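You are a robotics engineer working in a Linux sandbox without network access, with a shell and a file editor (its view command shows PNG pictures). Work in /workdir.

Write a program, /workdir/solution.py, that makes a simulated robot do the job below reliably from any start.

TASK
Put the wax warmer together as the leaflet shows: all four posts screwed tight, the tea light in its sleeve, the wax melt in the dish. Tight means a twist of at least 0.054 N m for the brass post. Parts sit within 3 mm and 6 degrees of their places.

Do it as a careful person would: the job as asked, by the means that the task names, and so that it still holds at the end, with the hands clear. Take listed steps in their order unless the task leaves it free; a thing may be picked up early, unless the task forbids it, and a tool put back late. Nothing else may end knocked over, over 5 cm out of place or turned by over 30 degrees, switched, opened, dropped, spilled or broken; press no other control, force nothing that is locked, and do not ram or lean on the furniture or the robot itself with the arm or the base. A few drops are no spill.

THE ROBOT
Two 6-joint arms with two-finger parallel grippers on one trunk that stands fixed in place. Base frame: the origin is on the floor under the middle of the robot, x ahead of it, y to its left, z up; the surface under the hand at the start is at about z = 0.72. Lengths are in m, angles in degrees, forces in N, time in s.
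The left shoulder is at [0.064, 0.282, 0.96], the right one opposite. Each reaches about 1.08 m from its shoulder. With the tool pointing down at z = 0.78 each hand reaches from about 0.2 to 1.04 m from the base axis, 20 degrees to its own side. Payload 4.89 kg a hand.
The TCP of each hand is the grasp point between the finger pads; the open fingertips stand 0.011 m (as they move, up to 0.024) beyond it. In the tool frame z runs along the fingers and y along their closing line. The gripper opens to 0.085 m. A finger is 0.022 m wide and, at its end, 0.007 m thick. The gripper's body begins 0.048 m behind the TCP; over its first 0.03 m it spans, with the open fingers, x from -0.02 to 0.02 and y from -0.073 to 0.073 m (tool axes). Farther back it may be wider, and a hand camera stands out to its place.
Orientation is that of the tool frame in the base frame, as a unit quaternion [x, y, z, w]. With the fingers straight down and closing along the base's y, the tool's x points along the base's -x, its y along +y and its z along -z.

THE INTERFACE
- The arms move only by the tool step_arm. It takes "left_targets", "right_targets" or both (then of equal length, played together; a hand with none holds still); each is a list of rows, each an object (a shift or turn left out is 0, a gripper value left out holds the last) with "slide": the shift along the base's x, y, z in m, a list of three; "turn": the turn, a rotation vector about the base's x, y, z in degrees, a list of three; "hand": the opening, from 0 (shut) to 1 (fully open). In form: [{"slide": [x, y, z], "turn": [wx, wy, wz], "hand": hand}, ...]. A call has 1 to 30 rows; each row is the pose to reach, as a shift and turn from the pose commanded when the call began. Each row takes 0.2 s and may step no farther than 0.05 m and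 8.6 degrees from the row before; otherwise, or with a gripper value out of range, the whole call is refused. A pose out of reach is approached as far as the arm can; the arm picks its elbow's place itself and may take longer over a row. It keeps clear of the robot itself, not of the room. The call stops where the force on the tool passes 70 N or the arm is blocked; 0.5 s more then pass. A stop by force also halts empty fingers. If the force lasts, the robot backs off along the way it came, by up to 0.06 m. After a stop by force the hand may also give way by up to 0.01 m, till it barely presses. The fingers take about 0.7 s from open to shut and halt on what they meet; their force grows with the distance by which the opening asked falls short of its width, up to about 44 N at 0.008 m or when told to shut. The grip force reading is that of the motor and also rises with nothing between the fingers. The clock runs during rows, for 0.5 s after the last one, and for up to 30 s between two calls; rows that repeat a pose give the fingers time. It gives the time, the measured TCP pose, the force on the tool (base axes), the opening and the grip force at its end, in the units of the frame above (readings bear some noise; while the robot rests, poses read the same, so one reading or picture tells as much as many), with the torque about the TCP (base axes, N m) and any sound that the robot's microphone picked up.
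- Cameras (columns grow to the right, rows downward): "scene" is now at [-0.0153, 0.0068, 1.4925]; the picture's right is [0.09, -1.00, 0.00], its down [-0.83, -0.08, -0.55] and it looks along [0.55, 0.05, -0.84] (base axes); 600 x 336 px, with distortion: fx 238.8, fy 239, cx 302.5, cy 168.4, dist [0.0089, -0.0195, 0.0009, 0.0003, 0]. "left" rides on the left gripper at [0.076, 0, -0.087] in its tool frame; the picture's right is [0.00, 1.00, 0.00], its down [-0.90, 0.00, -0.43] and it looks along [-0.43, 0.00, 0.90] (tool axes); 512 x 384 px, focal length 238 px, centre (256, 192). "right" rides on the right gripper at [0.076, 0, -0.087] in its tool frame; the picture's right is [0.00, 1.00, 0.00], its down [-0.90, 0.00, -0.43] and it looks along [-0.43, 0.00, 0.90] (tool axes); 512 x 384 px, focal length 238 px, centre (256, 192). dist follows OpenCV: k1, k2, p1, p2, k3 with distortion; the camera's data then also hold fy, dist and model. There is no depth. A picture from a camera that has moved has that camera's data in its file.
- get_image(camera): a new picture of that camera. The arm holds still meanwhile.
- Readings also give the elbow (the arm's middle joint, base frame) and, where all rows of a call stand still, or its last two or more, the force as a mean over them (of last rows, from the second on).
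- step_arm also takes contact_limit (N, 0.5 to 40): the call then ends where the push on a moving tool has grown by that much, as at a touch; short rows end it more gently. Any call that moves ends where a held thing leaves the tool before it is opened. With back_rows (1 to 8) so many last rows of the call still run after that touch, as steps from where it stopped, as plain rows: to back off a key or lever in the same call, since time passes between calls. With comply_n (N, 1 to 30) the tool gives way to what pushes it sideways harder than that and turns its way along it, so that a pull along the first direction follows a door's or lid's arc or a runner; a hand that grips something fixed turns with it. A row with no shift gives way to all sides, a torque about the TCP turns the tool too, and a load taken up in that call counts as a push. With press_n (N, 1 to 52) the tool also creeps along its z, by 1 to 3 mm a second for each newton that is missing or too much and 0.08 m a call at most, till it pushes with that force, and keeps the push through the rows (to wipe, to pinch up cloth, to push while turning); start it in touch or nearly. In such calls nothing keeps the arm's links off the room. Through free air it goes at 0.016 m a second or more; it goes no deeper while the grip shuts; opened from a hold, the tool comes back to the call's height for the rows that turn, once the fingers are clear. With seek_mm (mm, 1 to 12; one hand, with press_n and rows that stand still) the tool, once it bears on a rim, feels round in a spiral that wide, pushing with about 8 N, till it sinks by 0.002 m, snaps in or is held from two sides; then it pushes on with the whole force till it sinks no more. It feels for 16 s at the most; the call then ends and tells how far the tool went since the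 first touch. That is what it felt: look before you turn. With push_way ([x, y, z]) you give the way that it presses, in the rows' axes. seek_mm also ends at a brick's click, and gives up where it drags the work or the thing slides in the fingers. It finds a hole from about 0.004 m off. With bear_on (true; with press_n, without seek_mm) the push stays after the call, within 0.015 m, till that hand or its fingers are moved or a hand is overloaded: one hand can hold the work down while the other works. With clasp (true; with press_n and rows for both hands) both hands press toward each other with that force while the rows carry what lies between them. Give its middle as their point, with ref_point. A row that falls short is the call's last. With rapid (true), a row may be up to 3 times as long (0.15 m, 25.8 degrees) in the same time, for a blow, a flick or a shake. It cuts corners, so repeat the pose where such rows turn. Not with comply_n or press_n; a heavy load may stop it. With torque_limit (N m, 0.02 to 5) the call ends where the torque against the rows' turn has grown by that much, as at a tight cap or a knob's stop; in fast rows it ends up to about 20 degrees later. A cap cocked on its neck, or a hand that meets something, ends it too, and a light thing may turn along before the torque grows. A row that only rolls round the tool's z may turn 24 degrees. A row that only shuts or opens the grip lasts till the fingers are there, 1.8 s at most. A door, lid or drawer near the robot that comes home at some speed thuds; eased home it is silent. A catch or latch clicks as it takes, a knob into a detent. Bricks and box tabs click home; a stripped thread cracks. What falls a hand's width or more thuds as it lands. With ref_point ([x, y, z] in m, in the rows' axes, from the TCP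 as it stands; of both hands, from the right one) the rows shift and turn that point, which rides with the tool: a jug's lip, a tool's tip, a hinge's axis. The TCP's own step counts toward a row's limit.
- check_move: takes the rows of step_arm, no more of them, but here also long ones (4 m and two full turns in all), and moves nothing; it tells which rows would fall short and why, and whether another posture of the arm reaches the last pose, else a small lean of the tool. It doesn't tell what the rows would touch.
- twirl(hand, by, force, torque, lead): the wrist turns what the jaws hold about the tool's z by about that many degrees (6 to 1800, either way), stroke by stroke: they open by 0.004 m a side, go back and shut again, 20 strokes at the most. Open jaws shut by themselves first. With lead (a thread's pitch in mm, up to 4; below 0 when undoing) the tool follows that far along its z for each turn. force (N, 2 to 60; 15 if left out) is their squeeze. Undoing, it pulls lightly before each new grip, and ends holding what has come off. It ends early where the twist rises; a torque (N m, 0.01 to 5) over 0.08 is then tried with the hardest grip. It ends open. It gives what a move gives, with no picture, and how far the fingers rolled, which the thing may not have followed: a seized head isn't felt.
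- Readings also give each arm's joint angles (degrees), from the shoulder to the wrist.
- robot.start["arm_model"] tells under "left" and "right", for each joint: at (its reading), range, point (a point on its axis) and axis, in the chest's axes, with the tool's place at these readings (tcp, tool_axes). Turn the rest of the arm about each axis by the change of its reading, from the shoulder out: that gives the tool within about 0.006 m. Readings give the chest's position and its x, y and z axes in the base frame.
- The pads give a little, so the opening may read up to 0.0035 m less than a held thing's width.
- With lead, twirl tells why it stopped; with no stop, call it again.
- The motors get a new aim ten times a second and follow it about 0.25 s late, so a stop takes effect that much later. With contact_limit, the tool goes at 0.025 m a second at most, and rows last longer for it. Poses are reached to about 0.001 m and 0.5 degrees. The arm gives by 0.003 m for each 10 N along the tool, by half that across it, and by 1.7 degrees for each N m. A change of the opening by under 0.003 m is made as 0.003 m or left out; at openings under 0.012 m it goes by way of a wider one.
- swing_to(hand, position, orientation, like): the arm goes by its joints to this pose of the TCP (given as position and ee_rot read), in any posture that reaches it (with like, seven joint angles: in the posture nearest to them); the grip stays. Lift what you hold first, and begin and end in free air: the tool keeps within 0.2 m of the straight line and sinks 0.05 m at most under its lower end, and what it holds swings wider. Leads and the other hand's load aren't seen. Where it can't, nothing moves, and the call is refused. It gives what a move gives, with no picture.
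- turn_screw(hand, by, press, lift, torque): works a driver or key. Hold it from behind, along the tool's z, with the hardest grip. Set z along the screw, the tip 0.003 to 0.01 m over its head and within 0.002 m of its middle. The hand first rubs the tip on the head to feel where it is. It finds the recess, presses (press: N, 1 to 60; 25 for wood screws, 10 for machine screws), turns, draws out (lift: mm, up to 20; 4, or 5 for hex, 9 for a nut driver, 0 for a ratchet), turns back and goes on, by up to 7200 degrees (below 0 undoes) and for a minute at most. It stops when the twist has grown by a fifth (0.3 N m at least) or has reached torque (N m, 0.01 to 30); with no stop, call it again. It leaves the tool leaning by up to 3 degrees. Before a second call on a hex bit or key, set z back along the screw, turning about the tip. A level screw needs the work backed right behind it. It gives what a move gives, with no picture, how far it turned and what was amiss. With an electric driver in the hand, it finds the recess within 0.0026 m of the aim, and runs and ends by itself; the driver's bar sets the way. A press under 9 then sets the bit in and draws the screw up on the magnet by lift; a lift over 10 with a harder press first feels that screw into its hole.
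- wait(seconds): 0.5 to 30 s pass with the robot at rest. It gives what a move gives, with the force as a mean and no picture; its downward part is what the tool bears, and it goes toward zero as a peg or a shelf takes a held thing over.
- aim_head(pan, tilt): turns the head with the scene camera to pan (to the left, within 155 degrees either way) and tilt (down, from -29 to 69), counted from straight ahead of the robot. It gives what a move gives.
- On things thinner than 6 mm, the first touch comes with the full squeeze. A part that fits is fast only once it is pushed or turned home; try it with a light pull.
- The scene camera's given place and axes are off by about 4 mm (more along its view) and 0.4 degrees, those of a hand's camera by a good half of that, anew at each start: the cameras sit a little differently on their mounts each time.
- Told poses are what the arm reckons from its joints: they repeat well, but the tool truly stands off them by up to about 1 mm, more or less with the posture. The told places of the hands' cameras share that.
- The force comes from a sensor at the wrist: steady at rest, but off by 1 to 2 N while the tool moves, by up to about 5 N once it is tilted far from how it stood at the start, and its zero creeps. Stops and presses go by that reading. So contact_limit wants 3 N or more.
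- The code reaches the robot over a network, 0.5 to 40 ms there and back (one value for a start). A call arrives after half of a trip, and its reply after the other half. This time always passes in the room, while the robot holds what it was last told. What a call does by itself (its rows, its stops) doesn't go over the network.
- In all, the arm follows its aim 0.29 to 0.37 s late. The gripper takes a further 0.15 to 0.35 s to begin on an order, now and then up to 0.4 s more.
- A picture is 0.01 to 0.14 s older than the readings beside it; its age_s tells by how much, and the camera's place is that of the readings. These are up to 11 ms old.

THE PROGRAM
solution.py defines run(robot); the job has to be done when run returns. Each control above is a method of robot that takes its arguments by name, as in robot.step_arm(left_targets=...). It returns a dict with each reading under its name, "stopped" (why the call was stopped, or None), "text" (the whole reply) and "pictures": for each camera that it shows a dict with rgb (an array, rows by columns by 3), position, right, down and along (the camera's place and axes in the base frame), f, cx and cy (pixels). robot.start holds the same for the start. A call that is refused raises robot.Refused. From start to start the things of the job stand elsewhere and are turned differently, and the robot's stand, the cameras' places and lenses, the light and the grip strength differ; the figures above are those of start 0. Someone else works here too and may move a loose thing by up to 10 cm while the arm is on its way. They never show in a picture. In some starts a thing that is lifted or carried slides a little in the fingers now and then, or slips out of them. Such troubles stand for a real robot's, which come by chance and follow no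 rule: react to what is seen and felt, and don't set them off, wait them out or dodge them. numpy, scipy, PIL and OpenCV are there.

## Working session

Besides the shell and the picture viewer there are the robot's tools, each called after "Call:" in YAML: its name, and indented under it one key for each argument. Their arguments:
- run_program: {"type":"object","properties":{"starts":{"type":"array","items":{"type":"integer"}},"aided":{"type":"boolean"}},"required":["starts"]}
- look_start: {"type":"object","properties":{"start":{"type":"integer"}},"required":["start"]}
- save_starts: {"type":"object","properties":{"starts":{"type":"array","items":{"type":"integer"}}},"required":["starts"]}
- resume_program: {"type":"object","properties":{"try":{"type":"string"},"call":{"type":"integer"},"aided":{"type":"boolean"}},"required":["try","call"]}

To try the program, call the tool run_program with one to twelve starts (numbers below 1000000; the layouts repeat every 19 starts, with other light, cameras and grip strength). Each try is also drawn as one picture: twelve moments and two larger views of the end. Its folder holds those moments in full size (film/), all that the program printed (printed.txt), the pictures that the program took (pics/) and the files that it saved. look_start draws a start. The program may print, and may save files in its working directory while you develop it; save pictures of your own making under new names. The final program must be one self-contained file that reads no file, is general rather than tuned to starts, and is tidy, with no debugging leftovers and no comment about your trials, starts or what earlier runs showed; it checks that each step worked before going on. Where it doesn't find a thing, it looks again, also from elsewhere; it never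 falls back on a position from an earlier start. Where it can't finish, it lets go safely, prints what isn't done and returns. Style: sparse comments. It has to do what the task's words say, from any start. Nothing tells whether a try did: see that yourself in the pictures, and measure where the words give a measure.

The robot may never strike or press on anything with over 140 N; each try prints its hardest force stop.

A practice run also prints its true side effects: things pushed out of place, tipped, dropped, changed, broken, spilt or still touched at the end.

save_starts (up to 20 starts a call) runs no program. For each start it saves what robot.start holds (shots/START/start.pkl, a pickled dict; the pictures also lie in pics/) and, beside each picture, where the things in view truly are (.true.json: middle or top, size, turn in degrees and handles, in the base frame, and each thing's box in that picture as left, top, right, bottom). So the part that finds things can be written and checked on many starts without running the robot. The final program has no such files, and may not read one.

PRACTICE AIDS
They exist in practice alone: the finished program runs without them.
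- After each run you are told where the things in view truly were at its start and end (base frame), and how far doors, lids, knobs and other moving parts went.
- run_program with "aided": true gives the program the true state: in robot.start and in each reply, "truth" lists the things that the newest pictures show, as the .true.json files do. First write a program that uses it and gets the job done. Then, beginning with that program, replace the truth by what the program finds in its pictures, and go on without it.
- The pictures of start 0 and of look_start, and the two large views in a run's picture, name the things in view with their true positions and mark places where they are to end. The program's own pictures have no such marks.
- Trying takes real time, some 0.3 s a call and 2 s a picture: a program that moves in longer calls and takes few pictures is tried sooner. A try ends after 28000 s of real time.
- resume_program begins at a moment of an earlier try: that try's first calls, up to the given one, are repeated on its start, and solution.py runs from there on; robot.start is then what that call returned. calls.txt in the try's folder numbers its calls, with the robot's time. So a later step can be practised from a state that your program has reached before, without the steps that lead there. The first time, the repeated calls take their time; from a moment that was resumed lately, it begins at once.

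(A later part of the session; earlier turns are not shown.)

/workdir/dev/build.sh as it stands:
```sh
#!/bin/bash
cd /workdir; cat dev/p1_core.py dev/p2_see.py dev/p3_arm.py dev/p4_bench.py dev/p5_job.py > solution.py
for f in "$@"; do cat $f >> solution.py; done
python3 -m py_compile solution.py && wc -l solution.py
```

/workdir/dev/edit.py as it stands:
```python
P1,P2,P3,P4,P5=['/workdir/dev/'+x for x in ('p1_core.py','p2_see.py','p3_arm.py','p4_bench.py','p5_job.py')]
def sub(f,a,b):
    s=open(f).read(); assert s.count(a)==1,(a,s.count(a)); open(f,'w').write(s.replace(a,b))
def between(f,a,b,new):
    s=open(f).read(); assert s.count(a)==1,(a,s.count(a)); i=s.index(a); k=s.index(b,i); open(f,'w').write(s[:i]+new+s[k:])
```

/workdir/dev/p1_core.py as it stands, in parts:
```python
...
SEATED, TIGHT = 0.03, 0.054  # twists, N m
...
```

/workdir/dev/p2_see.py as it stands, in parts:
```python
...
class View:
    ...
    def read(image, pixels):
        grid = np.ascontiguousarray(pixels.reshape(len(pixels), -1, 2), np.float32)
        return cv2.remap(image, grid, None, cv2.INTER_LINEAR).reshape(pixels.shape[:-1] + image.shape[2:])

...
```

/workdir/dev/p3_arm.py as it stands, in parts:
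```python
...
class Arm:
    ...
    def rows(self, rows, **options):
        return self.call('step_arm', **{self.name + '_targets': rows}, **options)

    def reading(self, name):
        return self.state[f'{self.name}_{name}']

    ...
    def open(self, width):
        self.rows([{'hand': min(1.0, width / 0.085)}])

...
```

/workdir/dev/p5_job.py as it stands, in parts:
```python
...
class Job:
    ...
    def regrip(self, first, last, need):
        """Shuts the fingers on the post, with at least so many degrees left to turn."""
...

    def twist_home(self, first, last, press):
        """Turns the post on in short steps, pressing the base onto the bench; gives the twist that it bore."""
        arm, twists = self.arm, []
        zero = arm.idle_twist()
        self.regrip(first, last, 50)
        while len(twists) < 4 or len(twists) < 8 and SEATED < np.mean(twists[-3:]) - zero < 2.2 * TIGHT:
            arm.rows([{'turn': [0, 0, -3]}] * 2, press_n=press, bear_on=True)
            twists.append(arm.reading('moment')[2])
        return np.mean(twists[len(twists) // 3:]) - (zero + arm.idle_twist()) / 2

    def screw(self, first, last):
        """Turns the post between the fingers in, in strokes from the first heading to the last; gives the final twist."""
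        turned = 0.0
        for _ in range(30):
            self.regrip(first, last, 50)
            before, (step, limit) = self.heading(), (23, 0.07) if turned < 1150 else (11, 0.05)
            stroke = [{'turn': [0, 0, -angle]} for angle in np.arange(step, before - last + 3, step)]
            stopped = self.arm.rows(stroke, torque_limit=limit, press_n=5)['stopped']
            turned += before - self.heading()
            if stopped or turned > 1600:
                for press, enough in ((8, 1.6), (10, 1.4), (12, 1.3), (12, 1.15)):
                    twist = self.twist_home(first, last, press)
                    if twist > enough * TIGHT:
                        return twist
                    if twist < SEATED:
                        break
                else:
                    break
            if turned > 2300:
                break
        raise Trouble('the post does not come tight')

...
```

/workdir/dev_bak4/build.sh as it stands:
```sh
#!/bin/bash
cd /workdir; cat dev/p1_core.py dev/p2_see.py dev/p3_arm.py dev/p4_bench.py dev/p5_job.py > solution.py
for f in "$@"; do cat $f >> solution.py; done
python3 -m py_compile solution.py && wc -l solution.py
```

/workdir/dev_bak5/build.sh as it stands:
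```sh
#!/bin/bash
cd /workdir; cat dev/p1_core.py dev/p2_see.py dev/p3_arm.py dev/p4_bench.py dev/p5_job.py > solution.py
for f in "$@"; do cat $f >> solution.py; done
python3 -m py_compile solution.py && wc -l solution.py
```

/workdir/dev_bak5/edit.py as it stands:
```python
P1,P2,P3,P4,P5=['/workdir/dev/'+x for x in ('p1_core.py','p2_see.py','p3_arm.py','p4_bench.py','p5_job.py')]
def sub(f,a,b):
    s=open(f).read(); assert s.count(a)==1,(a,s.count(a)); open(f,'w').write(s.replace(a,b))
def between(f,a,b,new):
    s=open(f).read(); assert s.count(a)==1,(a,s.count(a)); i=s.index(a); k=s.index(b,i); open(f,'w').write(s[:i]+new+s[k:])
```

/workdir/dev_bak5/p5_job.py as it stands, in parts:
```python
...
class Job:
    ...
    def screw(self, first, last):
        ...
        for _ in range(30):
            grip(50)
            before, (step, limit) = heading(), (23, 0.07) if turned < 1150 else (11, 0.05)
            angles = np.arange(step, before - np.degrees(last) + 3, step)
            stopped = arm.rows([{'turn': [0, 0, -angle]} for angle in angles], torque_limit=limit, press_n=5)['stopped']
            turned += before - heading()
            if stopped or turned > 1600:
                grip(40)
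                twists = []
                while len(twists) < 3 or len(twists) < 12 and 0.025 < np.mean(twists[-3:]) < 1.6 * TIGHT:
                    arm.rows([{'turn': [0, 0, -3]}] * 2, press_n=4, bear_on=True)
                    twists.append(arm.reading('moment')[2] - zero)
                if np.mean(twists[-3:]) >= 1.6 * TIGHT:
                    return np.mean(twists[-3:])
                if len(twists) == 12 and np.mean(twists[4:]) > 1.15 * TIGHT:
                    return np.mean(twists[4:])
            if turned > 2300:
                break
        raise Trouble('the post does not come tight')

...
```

```bash
cd /workdir; grep "EXP\|pic \|close" runs/041_start109/log.txt | cut -c1-700; grep "   turn 1\|   turn 29" runs/041_start109/log.txt; cat runs/0*/log.txt | grep " close (0.01" | awk -F', ' '{print int($2+0.5)}' | sort -n | uniq -c | tr '\n' ';'
```

```text
   4.1 pic 0 find_rack call 3
  17.5 pic 1 calibrate call 6
  22.1 pic 2 calibrate call 8
  27.4 pic 3 calibrate call 10
  33.7 pic 4 calibrate call 12
  41.7 pic 5 calibrate call 14
  46.6 pic 6 pick_sight_again call 17
  60.0 close (0.012, 20.7) 
  64.7 pic 7 place_sight_warmer call 30
  85.5 pic 8 tighten_sight_warmer call 41
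  97.9 close (0.012, 20.6) 
 108.2 close (0.012, 21.1) 
 119.1 close (0.012, 20.8) 
 129.3 close (0.012, 21.3) 
 139.7 close (0.012, 21.2) 
 156.9 close (0.012, 20.5) 
 174.3 EXP plain 8 zero 0.005 0.002 [67. 77. 77. 67. 57. 67. 87. 87. 97.] mean 0.077 [-1.2 -1.2  7. ] z 0.8058 grip 20.5 21.4
 188.8 close (0.012, 20.8) 
 206.3 EXP plain 4 zero 0.003 0.017 [100.  60.  90.  70.  80.  80.  60.  70.  90.] mean 0.077 [-0.3 -0.   3.3] z 0.8065 grip 20.8 20.9
 220.8 close (0.012, 20.7) 
 238.1 EXP plain 0 zero 0.005 0.000 [ 68.  98.  78. 108.  78.  78.  68.  68.  88.] mean 0.080 [-0.6  0.3  0.6] z 0.8065 grip 20.7 20.6
 252.6 close (0.012, 20.7) 
 270.1 EXP plain 2 zero 0.018 0.013 [44. 64. 64. 64. 84. 74. 44. 54. 94.] mean 0.068 [-0.4 -0.1  2.5] z 0.8060 grip 20.7 20.3
 284.6 close (0.012, 20.7) 
 302.0 EXP plain 6 zero 0.013 0.003 [42. 62. 82. 92. 72. 52. 42. 62. 72.] mean 0.067 [-0.4 -0.5  5.3] z 0.8055 grip 20.7 20.4
 315.5 close (0.012, 20.9) 
 329.6 EXP fast 4 zero -0.005 0.023 [ 81.  81.  71. 101.  71.  41.] mean 0.071 [-0.9  0.7  3.5] z 0.8055 grip 20.9 20.8
 344.7 close (0.012, 20.4) 
 362.2 EXP deep 4 zero 0.015 0.012 [37. 57. 47. 77. 87. 47. 67. 67. 57.] mean 0.064 [ 0.5 -0.3  4. ] z 0.7918 grip 20.4 21.1
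 376.7 close (0.012, 21.1) 
 394.0 EXP deep 0 zero 0.005 0.002 [77. 87. 77. 77. 77. 87. 77. 57. 57.] mean 0.072 [ 0.6 -0.5 -0. ] z 0.7919 grip 21.1 21.0
 414.1 EXP twirl t: 414.1 | left_position: [0.2204, 0.2603, 1.2693] | left_ee_rot: [0.0, 1.0, -0.001, 0.0] | left_ft_force: [0.0, 0.1, -0.4] | left_mean force: [-0.02, 0.21, -0.36] | left_moment: [-0.01, -0.01, 0.0] | left_gripper_width: 0.0852 | left_finger_force: 0.1 | left_joint angles: [8.5, -36.1, 0.0, 94.1, 58.0, 89.9, 8.5] | left_elbow: [-0.189, 0.4498, 1.303] | right_position: [0.4342, 0.0604, 0.8069] | right_ee_rot: [0.992, -0.124, 0.001, 0.001] | right_ft_force: [0.0, 0.4, -0.8] | right_mean force: [0.04, 0.49, -0.74] | right_moment: [-0.06, 0.01, 0.01] | right_gripper_width: 0.0192 | right_finger_force: 0.1 | right_joint angles: [39.4, 30.6, 0.0, 104.2, 134.8, 90.1, -126.4] | righ
 101.8    turn 14 -322.0 False h -120 M 0.02 z 0.8149 [-0.6, -0.3, 2.9]
 112.5    turn 14 -322.0 False h -121 M 0.01 z 0.8129 [-0.6, 0.1, 2.7]
 123.0    turn 14 -322.0 False h -120 M 0.01 z 0.8108 [-1.2, -0.8, 2.6]
 133.2    turn 14 -322.0 False h -121 M 0.02 z 0.8083 [-1.4, -0.6, 2.7]
 143.1    turn 29 -319.0 True h 63 M -0.08 z 0.8067 [-0.9, -1.0, 1.8]
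      1 20;     21 21;     67 22;    102 23;     27 24;     27 25;      5 26;     23 27;     39 28;     61 29;     71 30;      8 31;     80 32;    108 33;     24 34;     61 35;     23 36;     24 37;     38 38;     91 39;     42 40;     88 41;     34 42;     84 43;     58 44;      3 45;
```

```bash
cd /workdir; grep "EXP twirl" runs/041_start109/log.txt | cut -c700-1500; cat > /tmp/e.py <<'EOF'
exec(open('/workdir/dev/edit.py').read())
sub(P5, "    def twist_home(self, first, last, press):", "    def twist_home(self, first, last):")
sub(P5, '''        self.regrip(first, last, 50)
        while len(twists)''', '''        self.regrip(first, last, 50)
        press = np.clip(0.3 * arm.reading('finger_force'), 4, 8)
        while len(twists)''')
sub(P5, "arm.rows([{'turn': [0, 0, -3]}] * 2, press_n=press, bear_on=True)", "arm.rows([{'turn': [0, 0, -3]}] * 2, press_n=float(press), bear_on=True)")
sub(P5, '''                for press, enough in ((8, 1.6), (10, 1.4), (12, 1.3), (12, 1.15)):
                    twist = self.twist_home(first, last, press)
                    if twist > enough * TIGHT:
                        return twist
                    if twist < SEATED:
                        break
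''', '''                twists = []
                for margin in (1.5, 1.25, 1.15, 1.1, 1.05):  # the mean of more readings needs less margin
                    twists.append(self.twist_home(first, last))
                    if np.mean(twists[-4:]) > margin * TIGHT:
                        return np.mean(twists[-4:])
                    if twists[-1] < SEATED:
                        break
''')
EOF
python3 /tmp/e.py; grep -n "step_arm\|get_image" runs/040_start103/calls.txt | grep get_image | tr '\n' ' '; ls runs/040_start103/pics | grep png | tr '\n' ' '
```

```text
ht_elbow: [0.2231, -0.2771, 1.3262] | chest position: [0.0002, -0.0001, 0.96] | chest axes: [[1.0, 0.0, 0.0], [0.0, 1.0, 0.0], [0.0, 0.0, 1.0]] | head pan, tilt: [4.4, 56.4] | fingers rolled: 26.0 | strokes: 2 | stopped: the twist at the wrist rose to the torque asked for
3:3 3.9 s get_image 6:6 22.1 s get_image 8:8 26.1 s get_image 10:10 31.4 s get_image 12:12 37.8 s get_image 14:14 45.8 s get_image 17:17 51.0 s get_image 30:30 70.9 s get_image 45:45 98.7 s get_image 98:98 191.0 s get_image 116:116 221.8 s get_image 118:118 227.4 s get_image 120:120 231.4 s get_image 122:122 235.4 s get_image 125:125 245.6 s get_image 127:127 249.6 s get_image 129:129 253.6 s get_image 135:135 259.8 s get_image 148:148 280.7 s get_image 161:161 308.2 s get_image 214:214 401.0 s get_image 227:227 421.2 s get_image 242:242 447.8 s get_image 314:314 561.6 s get_image 328:328 584.9 s get_image 340:340 610.8 s get_image 392:392 700.6 s get_image 395:395 705.0 s get_image 405:405 722.5 s get_image 419:419 748.3 s get_image 421:421 753.7 s get_image 423:423 757.7 s get_image 425:425 761.6 s get_image 427:427 765.3 s get_image 430:430 769.0 s get_image 441:441 786.4 s get_image 455:455 812.0 s get_image 457:457 817.3 s get_image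 459:459 821.3 s get_image 461:461 825.3 s get_image 463:463 829.0 s get_image 466:466 833.2 s get_image 479:479 852.5 s get_image 549:549 996.7 s get_image 551:551 1002.2 s get_image 553:553 1006.2 s get_image 555:555 1010.2 s get_image 559:559 1023.0 s get_image 569:569 1039.4 s get_image 583:583 1061.3 s get_image 585:585 1066.4 s get_image 587:587 1070.4 s get_image 589:589 1074.3 s get_image 591:591 1077.9 s get_image 594:594 1080.9 s get_image 607:607 1101.4 s get_image 619:619 1120.0 s get_image 621:621 1124.9 s get_image 623:623 1128.9 s get_image 625:625 1132.8 s get_image 627:627 1136.5 s get_image 630:630 1140.3 s get_image 638:638 1152.9 s get_image 650:650 1173.5 s get_image 652:652 1178.3 s get_image 654:654 1182.3 s get_image 656:656 1186.3 s get_image 000_left.png 000_right.png 000_scene.png 003_right.png 007_right.png 010_right.png 013_right.png 016_right.png 019_right.png 023_right.png 039_right.png 058_right.png 121_right.png 141_right.png 144_right.png 146_right.png 148_right.png 152_right.png 154_right.png 156_right.png 163_right.png 177_right.png 192_right.png 250_right.png 263_right.png 280_right.png 356_right.png 371_right.png 383_right.png 438_right.png 441_right.png 452_right.png 466_right.png 468_right.png 470_right.png 473_right.png 475_right.png 478_right.png 489_right.png 504_right.png 506_right.png 508_right.png 510_right.png 512_right.png 515_right.png 529_right.png 602_right.png 604_right.png 606_right.png 608_right.png 612_right.png 622_right.png 637_right.png 639_right.png 641_right.png 643_right.png 645_right.png 648_right.png 662_right.png 674_right.png 676_right.png 678_right.png 680_right.png 682_right.png 685_right.png 693_right.png 706_right.png 708_right.png 710_right.png 712_right.png 
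```

```bash
cd /workdir; dev/build.sh dev/wrap.py
```

```text
1605 solution.py
```

Call:
run_program:
  starts: [103,109,110,111,112,113,114,115,116,117,118,119]
  aided: true

```text
start 103: the program ran to its end; ended at 1018 s after 572 calls; force stops 0; side effects: none; picture: runs/042_start103/film.png
truly, at the start (base frame, m): warmer base middle [0.519, -0.181, 0.733], turned 149.0 degrees; tea light middle [0.5, 0.337, 0.728], turned -146.0 degrees; amber glass sleeve middle [0.677, -0.04, 0.743], turned -55.0 degrees; top ring middle [0.672, -0.185, 0.727], turned -91.0 degrees; melt dish middle [0.557, 0.067, 0.732], turned 94.0 degrees; wax melt middle [0.598, -0.072, 0.73], turned 91.0 degrees; brass post middle [0.69, 0.337, 0.769], turned -90.0 degrees; brass post middle [0.69, 0.289, 0.769], turned -90.0 degrees; brass post middle [0.69, 0.241, 0.769], turned -90.0 degrees; brass post middle [0.69, 0.193, 0.769], turned -90.0 degrees; wax melt box middle [0.475, -0.335, 0.736], turned -88.0 degrees; address label middle [0.668, -0.415, 0.795], turned -90.0 degrees; cedar candle tin middle [0.56, -0.41, 0.741], turned -90.0 degrees; label feeder middle [0.706, -0.415, 0.757], turned -90.0 degrees; tea light box middle [0.46, -0.47, 0.738], turned -88.0 degrees; wax warmer leaflet middle [0.846, 0.065, 0.848], turned -90.0 degrees
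truly, at the end (base frame, m): warmer base middle [0.522, -0.182, 0.733], turned 148.0 degrees; tea light middle [0.522, -0.182, 0.748], turned -146.0 degrees; amber glass sleeve middle [0.523, -0.182, 0.763], turned -20.0 degrees; top ring middle [0.522, -0.182, 0.82], turned -33.0 degrees; melt dish middle [0.522, -0.182, 0.831], turned 121.0 degrees; wax melt middle [0.521, -0.182, 0.843], turned 141.0 degrees; brass post middle [0.483, -0.19, 0.778], turned -112.0 degrees; brass post middle [0.513, -0.143, 0.778], turned -34.0 degrees; brass post middle [0.531, -0.221, 0.778], turned -100.0 degrees; brass post middle [0.561, -0.173, 0.778], turned -112.0 degrees; wax melt box middle [0.475, -0.335, 0.736], turned -88.0 degrees; cedar candle tin middle [0.56, -0.41, 0.741], turned -90.0 degrees; address label middle [0.668, -0.415, 0.795], turned -90.0 degrees; label feeder middle [0.706, -0.415, 0.757], turned -90.0 degrees; tea light box middle [0.46, -0.47, 0.738], turned -88.0 degrees; fig candle tin middle [0.56, -0.5, 0.741], turned -90.0 degrees
Trouble: stopped in row 20 (right hand): the held thing left the tool; the commanded pose is now the measured one.
The wax warmer is assembled.

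start 109: the program ran to its end; ended at 1243 s after 765 calls; force stops 0; side effects: none; picture: runs/042_start109/film.png
truly, at the start (base frame, m): warmer base middle [0.398, 0.077, 0.733], turned -70.0 degrees; tea light middle [0.676, 0.255, 0.728], turned -127.0 degrees; amber glass sleeve middle [0.48, 0.231, 0.743], turned 174.0 degrees; top ring middle [0.441, -0.257, 0.727], turned -162.0 degrees; melt dish middle [0.54, -0.141, 0.732], turned 170.0 degrees; wax melt middle [0.411, -0.148, 0.73], turned -49.0 degrees; brass post middle [0.59, 0.287, 0.769], turned -90.0 degrees; brass post middle [0.59, 0.239, 0.769], turned -90.0 degrees; brass post middle [0.59, 0.191, 0.769], turned -90.0 degrees; brass post middle [0.59, 0.143, 0.769], turned -90.0 degrees; wax warmer leaflet middle [0.731, -0.022, 0.848], turned -95.0 degrees; address label middle [0.568, -0.465, 0.795], turned -90.0 degrees; label feeder middle [0.606, -0.465, 0.757], turned -90.0 degrees; knobbed pot lid middle [0.48, 0.6, 1.286], turned -15.0 degrees; lid middle [0.53, 0.653, 0.929], turned -90.0 degrees; pigment jar middle [0.53, 0.653, 0.884], turned -90.0 degrees
truly, at the end (base frame, m): warmer base middle [0.398, 0.08, 0.733], turned -72.0 degrees; tea light middle [0.397, 0.08, 0.748], turned -179.0 degrees; amber glass sleeve middle [0.398, 0.08, 0.763], turned 161.0 degrees; top ring middle [0.398, 0.08, 0.82], turned -163.0 degrees; melt dish middle [0.397, 0.08, 0.831], turned -169.0 degrees; wax melt middle [0.397, 0.08, 0.843], turned -52.0 degrees; brass post middle [0.362, 0.098, 0.778], turned -117.0 degrees; brass post middle [0.416, 0.115, 0.778], turned 64.0 degrees; brass post middle [0.379, 0.044, 0.778], turned -128.0 degrees; brass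 post middle [0.433, 0.061, 0.778], turned -105.0 degrees; wax warmer leaflet middle [0.731, -0.022, 0.848], turned -95.0 degrees
Trouble: stopped in row 7 (right hand): the held thing left the tool; the commanded pose is now the measured one.
The wax warmer is assembled.

start 110: the program ran to its end; ended at 868 s after 505 calls; force stops 0; side effects: none; picture: runs/042_start110/film.png
truly, at the start (base frame, m): warmer base middle [0.451, -0.006, 0.733], turned 104.0 degrees; tea light middle [0.666, 0.099, 0.728], turned 20.0 degrees; amber glass sleeve middle [0.565, 0.164, 0.743], turned -128.0 degrees; top ring middle [0.64, -0.095, 0.727], turned 117.0 degrees; melt dish middle [0.57, -0.222, 0.732], turned -128.0 degrees; wax melt middle [0.587, 0.049, 0.73], turned -28.0 degrees; brass post middle [0.69, 0.337, 0.769], turned -90.0 degrees; brass post middle [0.69, 0.289, 0.769], turned -90.0 degrees; brass post middle [0.69, 0.241, 0.769], turned -90.0 degrees; brass post middle [0.69, 0.193, 0.769], turned -90.0 degrees; address label middle [0.668, -0.415, 0.795], turned -90.0 degrees; label feeder middle [0.706, -0.415, 0.757], turned -90.0 degrees; wax melt box middle [0.475, -0.335, 0.736], turned -88.0 degrees; cedar candle tin middle [0.56, -0.41, 0.741], turned -90.0 degrees; wax warmer leaflet middle [0.843, 0.097, 0.848], turned -90.0 degrees
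truly, at the end (base frame, m): warmer base middle [0.452, -0.004, 0.733], turned 102.0 degrees; tea light middle [0.452, -0.004, 0.748], turned 2.0 degrees; amber glass sleeve middle [0.452, -0.004, 0.763], turned -146.0 degrees; top ring middle [0.452, -0.004, 0.82], turned 102.0 degrees; melt dish middle [0.453, -0.004, 0.831], turned -121.0 degrees; wax melt middle [0.452, -0.005, 0.843], turned 13.0 degrees; brass post middle [0.418, 0.018, 0.778], turned -148.0 degrees; brass post middle [0.473, 0.029, 0.778], turned 172.0 degrees; brass post middle [0.43, -0.038, 0.778], turned -148.0 degrees; brass post middle [0.485, -0.026, 0.778], turned -114.0 degrees; wax melt box middle [0.475, -0.335, 0.736], turned -88.0 degrees; wax warmer leaflet middle [0.843, 0.097, 0.848], turned -90.0 degrees
The wax warmer is assembled.

start 111: the program ran to its end; ended at 1153 s after 726 calls; force stops 0; side effects: none; picture: runs/042_start111/film.png
truly, at the start (base frame, m): warmer base middle [0.655, 0.055, 0.733], turned -160.0 degrees; tea light middle [0.528, 0.096, 0.728], turned -176.0 degrees; amber glass sleeve middle [0.583, 0.222, 0.743], turned -4.0 degrees; top ring middle [0.645, -0.28, 0.727], turned -47.0 degrees; melt dish middle [0.478, -0.096, 0.732], turned 26.0 degrees; wax melt middle [0.527, -0.3, 0.73], turned -86.0 degrees; brass post middle [0.69, 0.287, 0.769], turned -90.0 degrees; brass post middle [0.69, 0.239, 0.769], turned -90.0 degrees; brass post middle [0.69, 0.191, 0.769], turned -90.0 degrees; brass post middle [0.69, 0.143, 0.769], turned -90.0 degrees; wax warmer leaflet middle [0.846, 0.015, 0.848], turned -90.0 degrees; address label middle [0.668, -0.465, 0.795], turned -90.0 degrees; wax melt box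 middle [0.475, -0.385, 0.736], turned -88.0 degrees; label feeder middle [0.706, -0.465, 0.757], turned -90.0 degrees; cedar candle tin middle [0.56, -0.46, 0.741], turned -90.0 degrees; knobbed pot lid middle [0.58, 0.6, 1.286], turned -15.0 degrees
truly, at the end (base frame, m): warmer base middle [0.657, 0.057, 0.733], turned -165.0 degrees; tea light middle [0.657, 0.057, 0.748], turned 170.0 degrees; amber glass sleeve middle [0.657, 0.057, 0.763], turned -18.0 degrees; top ring middle [0.657, 0.056, 0.82], turned -75.0 degrees; melt dish middle [0.658, 0.055, 0.831], turned 33.0 degrees; wax melt middle [0.658, 0.055, 0.843], turned -111.0 degrees; brass post middle [0.623, 0.076, 0.778], turned -130.0 degrees; brass post middle [0.677, 0.092, 0.778], turned 179.0 degrees; brass post middle [0.638, 0.022, 0.778], turned -139.0 degrees; brass post middle [0.692, 0.037, 0.778], turned -103.0 degrees; wax warmer leaflet middle [0.846, 0.015, 0.848], turned -90.0 degrees
Trouble: the post has left the fingers.
Trouble: stopped in row 11 (right hand): the held thing left the tool; the commanded pose is now the measured one.
The wax warmer is assembled.

start 112: the program ran to its end; ended at 1436 s after 751 calls; force stops 0; side effects: none; picture: runs/042_start112/film.png
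truly, at the start (base frame, m): warmer base middle [0.515, 0.117, 0.733], turned 176.0 degrees; tea light middle [0.407, 0.29, 0.728], turned -151.0 degrees; amber glass sleeve middle [0.507, 0.328, 0.743], turned -162.0 degrees; top ring middle [0.542, -0.058, 0.727], turned -92.0 degrees; melt dish middle [0.427, -0.082, 0.732], turned 169.0 degrees; wax melt middle [0.355, -0.008, 0.73], turned -147.0 degrees; brass post middle [0.59, 0.387, 0.769], turned -90.0 degrees; brass post middle [0.59, 0.339, 0.769], turned -90.0 degrees; brass post middle [0.59, 0.291, 0.769], turned -90.0 degrees; brass post middle [0.59, 0.243, 0.769], turned -90.0 degrees; wax warmer leaflet middle [0.738, 0.104, 0.848], turned -91.0 degrees; lid middle [0.53, 0.753, 0.929], turned -90.0 degrees; pigment jar middle [0.53, 0.753, 0.884], turned -90.0 degrees; address label middle [0.568, -0.365, 0.795], turned -90.0 degrees
truly, at the end (base frame, m): warmer base middle [0.517, 0.117, 0.733], turned 173.0 degrees; tea light middle [0.517, 0.118, 0.748], turned 172.0 degrees; amber glass sleeve middle [0.517, 0.117, 0.763], turned 171.0 degrees; top ring middle [0.518, 0.118, 0.82], turned -6.0 degrees; melt dish middle [0.518, 0.117, 0.831], turned -123.0 degrees; wax melt middle [0.518, 0.118, 0.843], turned -93.0 degrees; brass post middle [0.549, 0.142, 0.778], turned 109.0 degrees; brass post middle [0.486, 0.093, 0.778], turned -117.0 degrees; brass post middle [0.493, 0.149, 0.778], turned -147.0 degrees; wax warmer leaflet middle [0.738, 0.104, 0.848], turned -91.0 degrees
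Trouble: stopped in row 4 (right hand): the held thing left the tool; the commanded pose is now the measured one.
Trouble: stopped in row 4 (right hand): the held thing left the tool; the commanded pose is now the measured one.
Trouble: the fingers met something on their way round the post.
Trouble: the top ring does not go in.
The wax warmer is assembled.

start 113: the program ran to its end; ended at 1082 s after 608 calls; force stops 0; side effects: none; picture: runs/042_start113/film.png
truly, at the start (base frame, m): warmer base middle [0.439, 0.128, 0.733], turned 169.0 degrees; tea light middle [0.378, 0.343, 0.728], turned 66.0 degrees; amber glass sleeve middle [0.683, 0.391, 0.743], turned -29.0 degrees; top ring middle [0.477, -0.095, 0.727], turned -75.0 degrees; melt dish middle [0.348, -0.037, 0.732], turned 167.0 degrees; wax melt middle [0.401, -0.202, 0.73], turned -88.0 degrees; brass post middle [0.59, 0.387, 0.769], turned -90.0 degrees; brass post middle [0.59, 0.339, 0.769], turned -90.0 degrees; brass post middle [0.59, 0.291, 0.769], turned -90.0 degrees; brass post middle [0.59, 0.243, 0.769], turned -90.0 degrees; wax warmer leaflet middle [0.744, 0.089, 0.848], turned -91.0 degrees; pigment jar middle [0.53, 0.753, 0.884], turned -90.0 degrees; address label middle [0.568, -0.365, 0.795], turned -90.0 degrees; wax melt box middle [0.375, -0.285, 0.736], turned -88.0 degrees; label feeder middle [0.606, -0.365, 0.757], turned -90.0 degrees
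truly, at the end (base frame, m): warmer base middle [0.44, 0.13, 0.733], turned 168.0 degrees; tea light middle [0.44, 0.13, 0.748], turned 121.0 degrees; amber glass sleeve middle [0.441, 0.13, 0.763], turned -44.0 degrees; top ring middle [0.441, 0.13, 0.82], turned -102.0 degrees; melt dish middle [0.44, 0.13, 0.831], turned -147.0 degrees; wax melt middle [0.44, 0.131, 0.843], turned -86.0 degrees; brass post middle [0.406, 0.109, 0.778], turned -100.0 degrees; brass post middle [0.419, 0.164, 0.778], turned -123.0 degrees; brass post middle [0.462, 0.097, 0.778], turned -82.0 degrees; wax warmer leaflet middle [0.744, 0.089, 0.848], turned -91.0 degrees
Trouble: the post has left the fingers.
The wax warmer is assembled.

start 114: the program ran to its end; ended at 1047 s after 604 calls; force stops 0; side effects: none; picture: runs/042_start114/film.png
truly, at the start (base frame, m): warmer base middle [0.434, 0.095, 0.733], turned -151.0 degrees; tea light middle [0.506, 0.206, 0.728], turned -92.0 degrees; amber glass sleeve middle [0.428, 0.34, 0.743], turned 150.0 degrees; top ring middle [0.433, -0.129, 0.727], turned 106.0 degrees; melt dish middle [0.465, -0.252, 0.732], turned 168.0 degrees; wax melt middle [0.554, -0.022, 0.73], turned -80.0 degrees; brass post middle [0.59, 0.337, 0.769], turned -90.0 degrees; brass post middle [0.59, 0.289, 0.769], turned -90.0 degrees; brass post middle [0.59, 0.241, 0.769], turned -90.0 degrees; brass post middle [0.59, 0.193, 0.769], turned -90.0 degrees; wax warmer leaflet middle [0.724, 0.145, 0.848], turned -94.0 degrees; address label middle [0.568, -0.415, 0.795], turned -90.0 degrees; label feeder middle [0.606, -0.415, 0.757], turned -90.0 degrees; lid middle [0.53, 0.703, 0.929], turned -90.0 degrees
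truly, at the end (base frame, m): warmer base middle [0.435, 0.098, 0.733], turned -153.0 degrees; tea light middle [0.435, 0.097, 0.748], turned -71.0 degrees; amber glass sleeve middle [0.436, 0.097, 0.763], turned 128.0 degrees; top ring middle [0.435, 0.098, 0.82], turned 116.0 degrees; melt dish middle [0.435, 0.098, 0.831], turned -171.0 degrees; wax melt middle [0.435, 0.097, 0.843], turned -64.0 degrees; brass post middle [0.397, 0.11, 0.778], turned -138.0 degrees; brass post middle [0.448, 0.136, 0.778], turned 160.0 degrees; brass post middle [0.423, 0.06, 0.778], turned -137.0 degrees; brass post middle [0.473, 0.085, 0.778], turned -113.0 degrees; wax warmer leaflet middle [0.724, 0.145, 0.848], turned -94.0 degrees
Trouble: the post has left the fingers.
The wax warmer is assembled.

start 115: the program ran to its end; ended at 895 s after 502 calls; force stops 0; side effects: none; picture: runs/042_start115/film.png
truly, at the start (base frame, m): warmer base middle [0.42, -0.085, 0.733], turned -175.0 degrees; tea light middle [0.561, 0.176, 0.728], turned -86.0 degrees; amber glass sleeve middle [0.485, 0.036, 0.743], turned -173.0 degrees; top ring middle [0.566, -0.082, 0.727], turned -180.0 degrees; melt dish middle [0.53, -0.289, 0.732], turned 72.0 degrees; wax melt middle [0.473, 0.122, 0.73], turned -96.0 degrees; brass post middle [0.64, 0.337, 0.769], turned -90.0 degrees; brass post middle [0.64, 0.289, 0.769], turned -90.0 degrees; brass post middle [0.64, 0.241, 0.769], turned -90.0 degrees; brass post middle [0.64, 0.193, 0.769], turned -90.0 degrees; address label middle [0.618, -0.415, 0.795], turned -90.0 degrees; label feeder middle [0.656, -0.415, 0.757], turned -90.0 degrees; cedar candle tin middle [0.51, -0.41, 0.741], turned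 -90.0 degrees; wax warmer leaflet middle [0.79, 0.108, 0.848], turned -88.0 degrees; wax melt box middle [0.425, -0.335, 0.736], turned -88.0 degrees; fig candle tin middle [0.51, -0.5, 0.741], turned -90.0 degrees
truly, at the end (base frame, m): warmer base middle [0.421, -0.083, 0.733], turned -177.0 degrees; tea light middle [0.42, -0.083, 0.748], turned -108.0 degrees; amber glass sleeve middle [0.421, -0.083, 0.763], turned 170.0 degrees; top ring middle [0.421, -0.083, 0.82], turned -178.0 degrees; melt dish middle [0.421, -0.082, 0.831], turned 125.0 degrees; wax melt middle [0.421, -0.081, 0.843], turned -122.0 degrees; brass post middle [0.447, -0.053, 0.778], turned 98.0 degrees; brass post middle [0.394, -0.113, 0.778], turned -106.0 degrees; brass post middle [0.391, -0.056, 0.778], turned -126.0 degrees; brass post middle [0.45, -0.11, 0.778], turned -107.0 degrees; wax melt box middle [0.425, -0.335, 0.736], turned -88.0 degrees; cedar candle tin middle [0.51, -0.41, 0.741], turned -90.0 degrees; address label middle [0.618, -0.415, 0.795], turned -90.0 degrees; wax warmer leaflet middle [0.79, 0.108, 0.848], turned -88.0 degrees
The wax warmer is assembled.

start 116: the program ran to its end; ended at 881 s after 500 calls; force stops 0; side effects: none; picture: runs/042_start116/film.png
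truly, at the start (base frame, m): warmer base middle [0.508, 0.001, 0.733], turned 40.0 degrees; tea light middle [0.54, 0.275, 0.728], turned -169.0 degrees; amber glass sleeve middle [0.529, 0.175, 0.743], turned -169.0 degrees; top ring middle [0.566, -0.228, 0.727], turned 110.0 degrees; melt dish middle [0.421, -0.125, 0.732], turned -96.0 degrees; wax melt middle [0.588, -0.126, 0.73], turned 177.0 degrees; brass post middle [0.64, 0.287, 0.769], turned -90.0 degrees; brass post middle [0.64, 0.239, 0.769], turned -90.0 degrees; brass post middle [0.64, 0.191, 0.769], turned -90.0 degrees; brass post middle [0.64, 0.143, 0.769], turned -90.0 degrees; wax warmer leaflet middle [0.795, 0.016, 0.848], turned -90.0 degrees; wax melt box middle [0.425, -0.385, 0.736], turned -88.0 degrees; address label middle [0.618, -0.465, 0.795], turned -90.0 degrees; cedar candle tin middle [0.51, -0.46, 0.741], turned -90.0 degrees; label feeder middle [0.656, -0.465, 0.757], turned -90.0 degrees
truly, at the end (base frame, m): warmer base middle [0.51, 0.002, 0.733], turned 38.0 degrees; tea light middle [0.51, 0.003, 0.748], turned 175.0 degrees; amber glass sleeve middle [0.51, 0.003, 0.763], turned -161.0 degrees; top ring middle [0.51, 0.003, 0.82], turned 128.0 degrees; melt dish middle [0.51, 0.002, 0.831], turned -79.0 degrees; wax melt middle [0.509, 0.002, 0.843], turned -135.0 degrees; brass post middle [0.47, 0.008, 0.778], turned -132.0 degrees; brass post middle [0.515, 0.042, 0.778], turned -162.0 degrees; brass post middle [0.504, -0.037, 0.778], turned -133.0 degrees; brass post middle [0.549, -0.003, 0.778], turned -112.0 degrees; wax warmer leaflet middle [0.795, 0.016, 0.848], turned -90.0 degrees
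The wax warmer is assembled.

start 117: the program ran to its end; ended at 1145 s after 748 calls; force stops 0; side effects: none; picture: runs/042_start117/film.png
truly, at the start (base frame, m): warmer base middle [0.475, 0.048, 0.733], turned 87.0 degrees; tea light middle [0.588, 0.142, 0.728], turned 49.0 degrees; amber glass sleeve middle [0.749, 0.313, 0.743], turned -121.0 degrees; top ring middle [0.516, -0.155, 0.727], turned 19.0 degrees; melt dish middle [0.598, 0.039, 0.732], turned 49.0 degrees; wax melt middle [0.367, -0.155, 0.73], turned 6.0 degrees; brass post middle [0.64, 0.287, 0.769], turned -90.0 degrees; brass post middle [0.64, 0.239, 0.769], turned -90.0 degrees; brass post middle [0.64, 0.191, 0.769], turned -90.0 degrees; brass post middle [0.64, 0.143, 0.769], turned -90.0 degrees; wax warmer leaflet middle [0.797, 0.015, 0.848], turned -91.0 degrees; wax melt box middle [0.425, -0.385, 0.736], turned -88.0 degrees; address label middle [0.618, -0.465, 0.795], turned -90.0 degrees; cedar candle tin middle [0.51, -0.46, 0.741], turned -90.0 degrees; label feeder middle [0.656, -0.465, 0.757], turned -90.0 degrees; knobbed pot lid middle [0.53, 0.6, 1.286], turned -15.0 degrees
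truly, at the end (base frame, m): warmer base middle [0.474, 0.052, 0.733], turned 84.0 degrees; tea light middle [0.473, 0.052, 0.748], turned 43.0 degrees; amber glass sleeve middle [0.473, 0.052, 0.763], turned -144.0 degrees; top ring middle [0.474, 0.052, 0.82], turned -6.0 degrees; melt dish middle [0.474, 0.052, 0.831], turned -1.0 degrees; wax melt middle [0.475, 0.052, 0.843], turned -20.0 degrees; brass post middle [0.442, 0.027, 0.778], turned -96.0 degrees; brass post middle [0.449, 0.083, 0.778], turned -127.0 degrees; brass post middle [0.499, 0.021, 0.778], turned -76.0 degrees; brass post middle [0.505, 0.077, 0.778], turned -111.0 degrees; wax warmer leaflet middle [0.797, 0.015, 0.848], turned -91.0 degrees
The wax warmer is assembled.

start 118: the program ran to its end; ended at 958 s after 566 calls; force stops 0; side effects: none; picture: runs/042_start118/film.png
truly, at the start (base frame, m): warmer base middle [0.431, -0.014, 0.733], turned -118.0 degrees; tea light middle [0.373, 0.099, 0.728], turned -35.0 degrees; amber glass sleeve middle [0.485, 0.11, 0.743], turned 72.0 degrees; top ring middle [0.485, -0.179, 0.727], turned 58.0 degrees; melt dish middle [0.334, -0.172, 0.732], turned -82.0 degrees; wax melt middle [0.599, -0.231, 0.73], turned -15.0 degrees; brass post middle [0.59, 0.287, 0.769], turned -90.0 degrees; brass post middle [0.59, 0.239, 0.769], turned -90.0 degrees; brass post middle [0.59, 0.191, 0.769], turned -90.0 degrees; brass post middle [0.59, 0.143, 0.769], turned -90.0 degrees; address label middle [0.568, -0.465, 0.795], turned -90.0 degrees; wax melt box middle [0.375, -0.385, 0.736], turned -88.0 degrees; wax warmer leaflet middle [0.752, 0.03, 0.848], turned -89.0 degrees; label feeder middle [0.606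, -0.465, 0.757], turned -90.0 degrees; cedar candle tin middle [0.46, -0.46, 0.741], turned -90.0 degrees
truly, at the end (base frame, m): warmer base middle [0.431, -0.011, 0.733], turned -122.0 degrees; tea light middle [0.431, -0.011, 0.748], turned -58.0 degrees; amber glass sleeve middle [0.432, -0.01, 0.763], turned 114.0 degrees; top ring middle [0.432, -0.01, 0.82], turned 58.0 degrees; melt dish middle [0.432, -0.01, 0.831], turned -45.0 degrees; wax melt middle [0.432, -0.011, 0.843], turned 18.0 degrees; brass post middle [0.392, -0.019, 0.778], turned -117.0 degrees; brass post middle [0.423, 0.028, 0.778], turned -143.0 degrees; brass post middle [0.44, -0.05, 0.778], turned -102.0 degrees; brass post middle [0.47, -0.002, 0.778], turned -108.0 degrees; wax warmer leaflet middle [0.752, 0.03, 0.848], turned -89.0 degrees
Trouble: the fingers did not close on the wax melt.
The wax warmer is assembled.

start 119: the program ran to its end; ended at 1320 s after 731 calls; force stops 0; side effects: none; picture: runs/042_start119/film.png
truly, at the start (base frame, m): warmer base middle [0.449, 0.075, 0.733], turned 104.0 degrees; tea light middle [0.472, 0.299, 0.728], turned -153.0 degrees; amber glass sleeve middle [0.422, 0.198, 0.743], turned -75.0 degrees; top ring middle [0.528, -0.252, 0.727], turned 174.0 degrees; melt dish middle [0.521, -0.061, 0.732], turned 162.0 degrees; wax melt middle [0.4, -0.143, 0.73], turned -102.0 degrees; brass post middle [0.64, 0.287, 0.769], turned -90.0 degrees; brass post middle [0.64, 0.239, 0.769], turned -90.0 degrees; brass post middle [0.64, 0.191, 0.769], turned -90.0 degrees; brass post middle [0.64, 0.143, 0.769], turned -90.0 degrees; wax warmer leaflet middle [0.793, -0.006, 0.848], turned -92.0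 degrees; address label middle [0.618, -0.465, 0.795], turned -90.0 degrees
truly, at the end (base frame, m): warmer base middle [0.448, 0.077, 0.733], turned 101.0 degrees; tea light middle [0.448, 0.077, 0.748], turned -131.0 degrees; amber glass sleeve middle [0.449, 0.077, 0.763], turned -20.0 degrees; top ring middle [0.448, 0.077, 0.82], turned 11.0 degrees; melt dish middle [0.448, 0.077, 0.831], turned -177.0 degrees; wax melt middle [0.448, 0.078, 0.843], turned -109.0 degrees; brass post middle [0.415, 0.099, 0.778], turned -153.0 degrees; brass post middle [0.471, 0.11, 0.778], turned 173.0 degrees; brass post middle [0.426, 0.044, 0.778], turned -148.0 degrees; brass post middle [0.482, 0.054, 0.778], turned -113.0 degrees; wax warmer leaflet middle [0.793, -0.006, 0.848], turned -92.0 degrees
Trouble: the fingers did not close on the tea light.
Trouble: the top ring does not go in.
Trouble: the top ring does not go in.
The wax warmer is assembled.
```

```bash
cd /workdir; for d in runs/042*; do echo $(basename $d) $(grep -o "tight: [0-9.]*" $d/log.txt | cut -c8-) grip $(grep -m1 " close " $d/log.txt | awk -F', ' '{print $2}'); done; for s in 112 119; do echo == $s; awk '/plan_grasp top ring/{f=1} /top ring is in its place/{f=0} f' runs/042_start$s/log.txt | grep -v "survey\|pic \|best\|make_room" | cut -c1-150 | head -62; done
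```

```text
042_start103 0.107 0.112 0.094 0.107 grip 41.7)
042_start109 0.071 0.091 0.062 0.059 grip 20.9)
042_start110 0.101 0.108 0.107 0.108 grip 42.3)
042_start111 0.075 0.074 0.066 0.066 grip 24.4)
042_start112 0.092 0.104 0.105 0.126 grip 38.8)
042_start113 0.107 0.082 0.095 0.091 grip 26.9)
042_start114 0.085 0.092 0.087 0.113 grip 26.7)
042_start115 0.108 0.099 0.103 0.121 grip 29.4)
042_start116 0.106 0.111 0.108 0.109 grip 35.0)
042_start117 0.058 0.066 0.074 0.063 grip 21.3)
042_start118 0.098 0.122 0.106 0.091 grip 34.9)
042_start119 0.108 0.109 0.113 0.114 grip 37.4)
== 112
1054.1 plan_grasp top ring at [-25.7  25.7  25. ] pitch 0 w 0.047 room 0.031 
1057.2 sight top ring s0.83 [542.1 -57.8 719.6] tilt 0.0 err [0.1 0.2 0.1] true tilt 0 yaw 1 
1057.2 sight_again top ring s0.83 [542.1 -57.8 719.6] tilt 0.0 err [0.1 0.2 0.1] true tilt 0 yaw 1 
1061.5 touch (False, array([0.1, 0.3, 0.3]), [1.1, -1.1, -0.1], 0.0471) 
1067.3 close (0.0308, 38.0) 
1069.2 pick top ring 
1072.9    truth moved top ring [0.542, -0.058, 0.727] [0.559, 0.113, 0.852] -92.0 -91.0 tilt 0
1072.9 sight base s0.70 [516.8 117.5 719.7] tilt 0.0 err [-0.2  0.5 -0.3] true tilt 0 yaw 0 
1081.5 touch (False, array([-0.2, -0. ,  0.4]), [0.6, -0.7, -1.6], 0.0304) 
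1087.0 touch (True, array([ 0.2,  0.1, 19. ]), [0.7, -0.1, 0.8], 0.0304) 
1091.0 stir [-0.7 -0.1  0.1] [-0.3, -1.1, 2.3]
1096.7 touch (True, array([-0. ,  0.4, 19.3]), [1.0, -0.4, -1.6], 0.0304) 
1100.8 stir [-0.5 -0.1 -0.4] [0.8, 1.7, 1.7]
1109.0 touch (True, array([ 0.2,  0.5, 19. ]), [0.6, -1.3, 0.5], 0.0304) 
1113.1 stir [-1.2 -0.4  0. ] [-1.8, -1.0, 2.2]
1121.3 touch (True, array([ 0.3,  0.8, 19.4]), [0.5, -0.7, -1.1], 0.0304) 
1125.4 stir [-0.7 -0.6 -0.3] [-0.7, -0.2, 2.3]
1133.5 touch (True, array([ 0.2,  0.3, 19.1]), [0.3, -0.2, 0.2], 0.0304) 
1137.5 stir [-1.1 -0.4  0. ] [-0.8, -1.3, 2.3]
1145.8 touch (True, array([-0.4, -0. , 19.2]), [0.5, -0.1, -0.1], 0.0304) 
1149.9 stir [-0.4 -0.2  0. ] [-0.9, -0.1, 2.2]
1158.1 touch (True, array([-0.2,  0.2, 19.3]), [0.4, -0.1, -0.4], 0.0304) 
1162.2 stir [-0.4  0.1 -0.3] [-0.3, -0.3, 2.4]
1170.4 touch (True, array([ 0.1, -0.2, 19.1]), [0.5, -0.1, 0.2], 0.0304) 
1174.5 stir [-0.9 -0.2 -0.2] [-1.2, -1.3, 2.6]
1182.7 touch (True, array([ 0.3, -0.3, 19.7]), [0.7, -0.3, -1.4], 0.0304) 
1186.7 stir [-0.5  0.2 -0.5] [-0.5, -0.4, 1.7]
1195.1 touch (True, array([-0.4,  0.5, 18.9]), [1.1, 0.0, 0.0], 0.0304) 
1199.2 stir [-0.4 -0.1  0. ] [-0.3, 0.4, 0.5]
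1200.9 PRINT Trouble: the top ring does not go in. call 620
1212.7 touch (True, array([0.1, 0.1, 9.2]), [0.6, -0.9, -1.2], 0.0304) 
1216.3 set_down () 
1218.8    truth moved top ring [0.559, 0.113, 0.852] [0.355, 0.109, 0.727] -91.0 -104.0 tilt 0
1233.5 make_out 3 views top ring s0.81 [355.  109.  719.5] tilt 0.0 err [ 0.  0. -0.] true tilt 0 yaw 0 cpu 17
1233.5 plan_grasp top ring at [-25.7  25.7  25. ] pitch 0 w 0.047 room 0.034 
1233.5 plan_grasp top ring at [-25.7  25.7  25. ] pitch 0 w 0.047 room 0.034 
1253.0 sight_again top ring s0.81 [355.  109.  719.5] tilt 0.0 err [ 0.  0. -0.] true tilt 0 yaw 0 
1260.9 touch (False, array([-0. , -0.8, -0.2]), [0.6, -0.5, -0.6], 0.0467) 
1266.0 close (0.0308, 38.7) 
1267.9 pick top ring 
1272.9    truth moved top ring [0.355, 0.109, 0.727] [0.522, 0.159, 0.855] -104.0 -6.0 tilt 0
1272.9 sight base s0.60 [517.3 117.5 719.6] tilt 0.0 err [ 0.3  0.5 -0.4] true tilt 0 yaw 0 
1281.5 touch (False, array([-0.2, -0. ,  0.1]), [0.4, -0.4, -1.8], 0.0308) 
1289.0 touch (True, array([ 0.2, -0.6,  5.1]), [0.3, -0.5, 0.1], 0.0308) 
1292.6 place None 
1295.9    truth moved top ring [0.522, 0.159, 0.855] [0.518, 0.118, 0.82] -6.0 -6.0 tilt 0
1309.6 in_seat top ring s0.75 [517.6 117.6 811.9] tilt 0.1 err [-0.4 -0.4 -0.6] true tilt 0 yaw -0 
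== 119
 767.4 plan_grasp top ring at [-25.7  25.7  25. ] pitch 0 w 0.047 room 0.034 
 770.7 sight top ring s0.82 [ 527.2 -251.9  718.8] tilt 0.0 err [-0.8  0.1 -0.7] true tilt 0 yaw 0 
 770.7 sight_again top ring s0.82 [ 527.2 -251.9  718.8] tilt 0.0 err [-0.8  0.1 -0.7] true tilt 0 yaw 0 
 778.9 touch (False, array([0.9, 0.1, 0. ]), [-0.8, 1.6, 0.2], 0.0473) 
 784.1 close (0.0308, 38.0) 
 785.9 pick top ring 
 791.0    truth moved top ring [0.528, -0.252, 0.727] [0.488, 0.088, 0.853] 174.0 -170.0 tilt 0
 791.0 sight base s0.72 [447.6  77.2 718.4] tilt 0.0 err [-0.4  0.2 -1.6] true tilt 0 yaw 0 
 799.4 touch (False, array([0.1, 0.5, 0.4]), [-0.4, 1.3, -1.3], 0.0308) 
 804.8 touch (True, array([ 0.1, -0.4, 18.5]), [-0.4, 1.0, 0.7], 0.0308) 
 808.8 stir [-0.6  0.  -0.4] [-0.5, 1.2, 0.8]
 817.0 touch (True, array([ 0.1,  0. , 18.2]), [0.1, 1.5, -0.2], 0.0308) 
 821.0 stir [-0.2  0.2  0. ] [-2.2, 1.0, 2.2]
 827.8 touch (True, array([ 0.6,  0.1, 18.6]), [-0.5, 0.3, 0.5], 0.0308) 
 831.8 stir [-0.5 -0.1  0. ] [-0.9, 1.4, 3.4]
 840.1 touch (True, array([ 0.5,  0.2, 17.7]), [0.1, 1.3, -1.5], 0.0308) 
 844.2 stir [-0.5 -0.2 -0.8] [0.3, 1.8, 1.8]
 852.0 touch (True, array([ 0.3,  0.2, 19. ]), [-0.9, 0.9, -0.8], 0.0308) 
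 856.0 stir [-0.5  0.2 -0.5] [-1.8, 1.2, 3.1]
 864.1 touch (True, array([ 0.1,  0.6, 18.9]), [-0.6, 0.8, -0.9], 0.0308) 
 868.2 stir [-0.2 -0.6 -0.7] [-0.9, 1.0, 0.5]
 876.2 touch (True, array([-0.3, -0.5, 18.6]), [-1.0, 1.3, -1.0], 0.0308) 
 880.2 stir [-0.1 -0.4 -0.3] [-2.2, 0.0, 2.3]
 888.2 touch (True, array([ 0.3, -0.2, 19. ]), [-1.2, 0.7, -0.5], 0.0308) 
 892.3 stir [ 0.7  0.1 -0.7] [2.0, 1.7, 2.5]
 899.2 touch (True, array([ 0. ,  0. , 18.3]), [-0.5, 1.4, 1.0], 0.0308) 
 903.3 stir [-0.4 -0.3  0. ] [-1.6, 0.7, 0.7]
 911.6 touch (True, array([ 0.1,  0.4, 19. ]), [-1.0, 0.9, -1.2], 0.0308) 
 915.6 stir [-0.7  0.  -0.2] [-2.7, 0.1, 0.9]
 917.2 PRINT Trouble: the top ring does not go in. call 513
 929.9 touch (True, array([-0.2, -0.1,  8.2]), [-0.2, 1.6, -0.9], 0.0308) 
 932.8 set_down () 
 935.2    truth moved top ring [0.488, 0.088, 0.853] [0.505, -0.19, 0.727] -170.0 -164.0 tilt 0
 948.1 make_out 3 views top ring s0.94 [ 504.1 -190.   718.9] tilt 0.0 err [-0.9  0.  -0.6] true tilt 0 yaw 0 cpu 11
 948.1 plan_grasp top ring at [-25.7  25.7  25. ] pitch 0 w 0.047 room 0.034 
 948.1 plan_grasp top ring at [-25.7  25.7  25. ] pitch 0 w 0.047 room 0.034 
 961.0 sight_again top ring s0.94 [ 504.1 -190.   718.9] tilt 0.0 err [-0.9  0.  -0.6] true tilt 0 yaw 0 
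 968.9 touch (False, array([-0.1, -0.3, -0.8]), [-0.5, 1.2, 1.1], 0.0473) 
 974.6 close (0.0308, 37.3) 
 976.4 pick top ring 
 980.7    truth moved top ring [0.505, -0.19, 0.727] [0.458, 0.037, 0.852] -164.0 -170.0 tilt 0
 980.7 sight base s0.70 [447.5  77.  718.4] tilt 0.0 err [-0.5  0.  -1.6] true tilt 0 yaw 1 
 989.1 touch (False, array([-0.2,  0. , -0.6]), [-0.2, 1.1, -1.3], 0.0308) 
 992.0 touch (True, array([ 0.2,  0.1, 19.8]), [-0.8, 0.6, 0.4], 0.0308) 
 996.0 stir [-0.1  0.2 -0.1] [0.2, 3.0, 2.0]
1001.6 touch (True, array([ 0.2,  0.4, 19.9]), [0.3, 0.6, -1.2], 0.0308) 
1005.6 stir [-0.4 -0.5  0.2] [-1.5, 0.5, 0.4]
1013.8 touch (True, array([ 0.1, -0.3, 20.3]), [-0.9, 0.3, 0.9], 0.0308) 
1017.8 stir [-0.8  0.2 -0.3] [0.1, 1.2, 0.8]
1024.6 touch (True, array([-0. ,  0.3, 20.1]), [0.2, 0.1, -1.3], 0.0308) 
1028.6 stir [-0.4  0.2 -0.6] [-0.3, 1.0, 1.4]
1036.9 touch (True, array([ 0. ,  0.4, 19.8]), [-0.6, 1.5, 0.8], 0.0308) 
1040.9 stir [-0.3  0.1  0. ] [-2.5, 1.2, 3.3]
1048.9 touch (True, array([ 0.1,  0.3, 20. ]), [-0.6, 1.2, 0.8], 0.0308) 
1052.9 stir [-0.1 -1.1 -0.2] [-3.1, 0.4, 2.9]
1060.9 touch (True, array([ 0.3,  0.2, 20.6]), [-0.7, 0.8, -1.1], 0.0308) 
1065.0 stir [-0.3 -0.2 -0.4] [-1.7, 0.2, 0.5]
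1073.2 touch (True, array([ 0.7, -0.3, 20.1]), [-1.0, 1.3, 0.1], 0.0308) 
1077.3 stir [-1.4 -0.2 -0.9] [-2.5, 0.6, 1.8]
1085.2 touch (True, array([ 0.6,  0.5, 20.2]), [-1.0, 1.0, -0.3], 0.0308) 
1089.3 stir [-0.8  0.1 -0.1] [-1.5, 0.8, 0.4]
1097.6 touch (True, array([-0.3,  0.1, 20.5]), [-1.6, 1.1, -1.0], 0.0308) 
```

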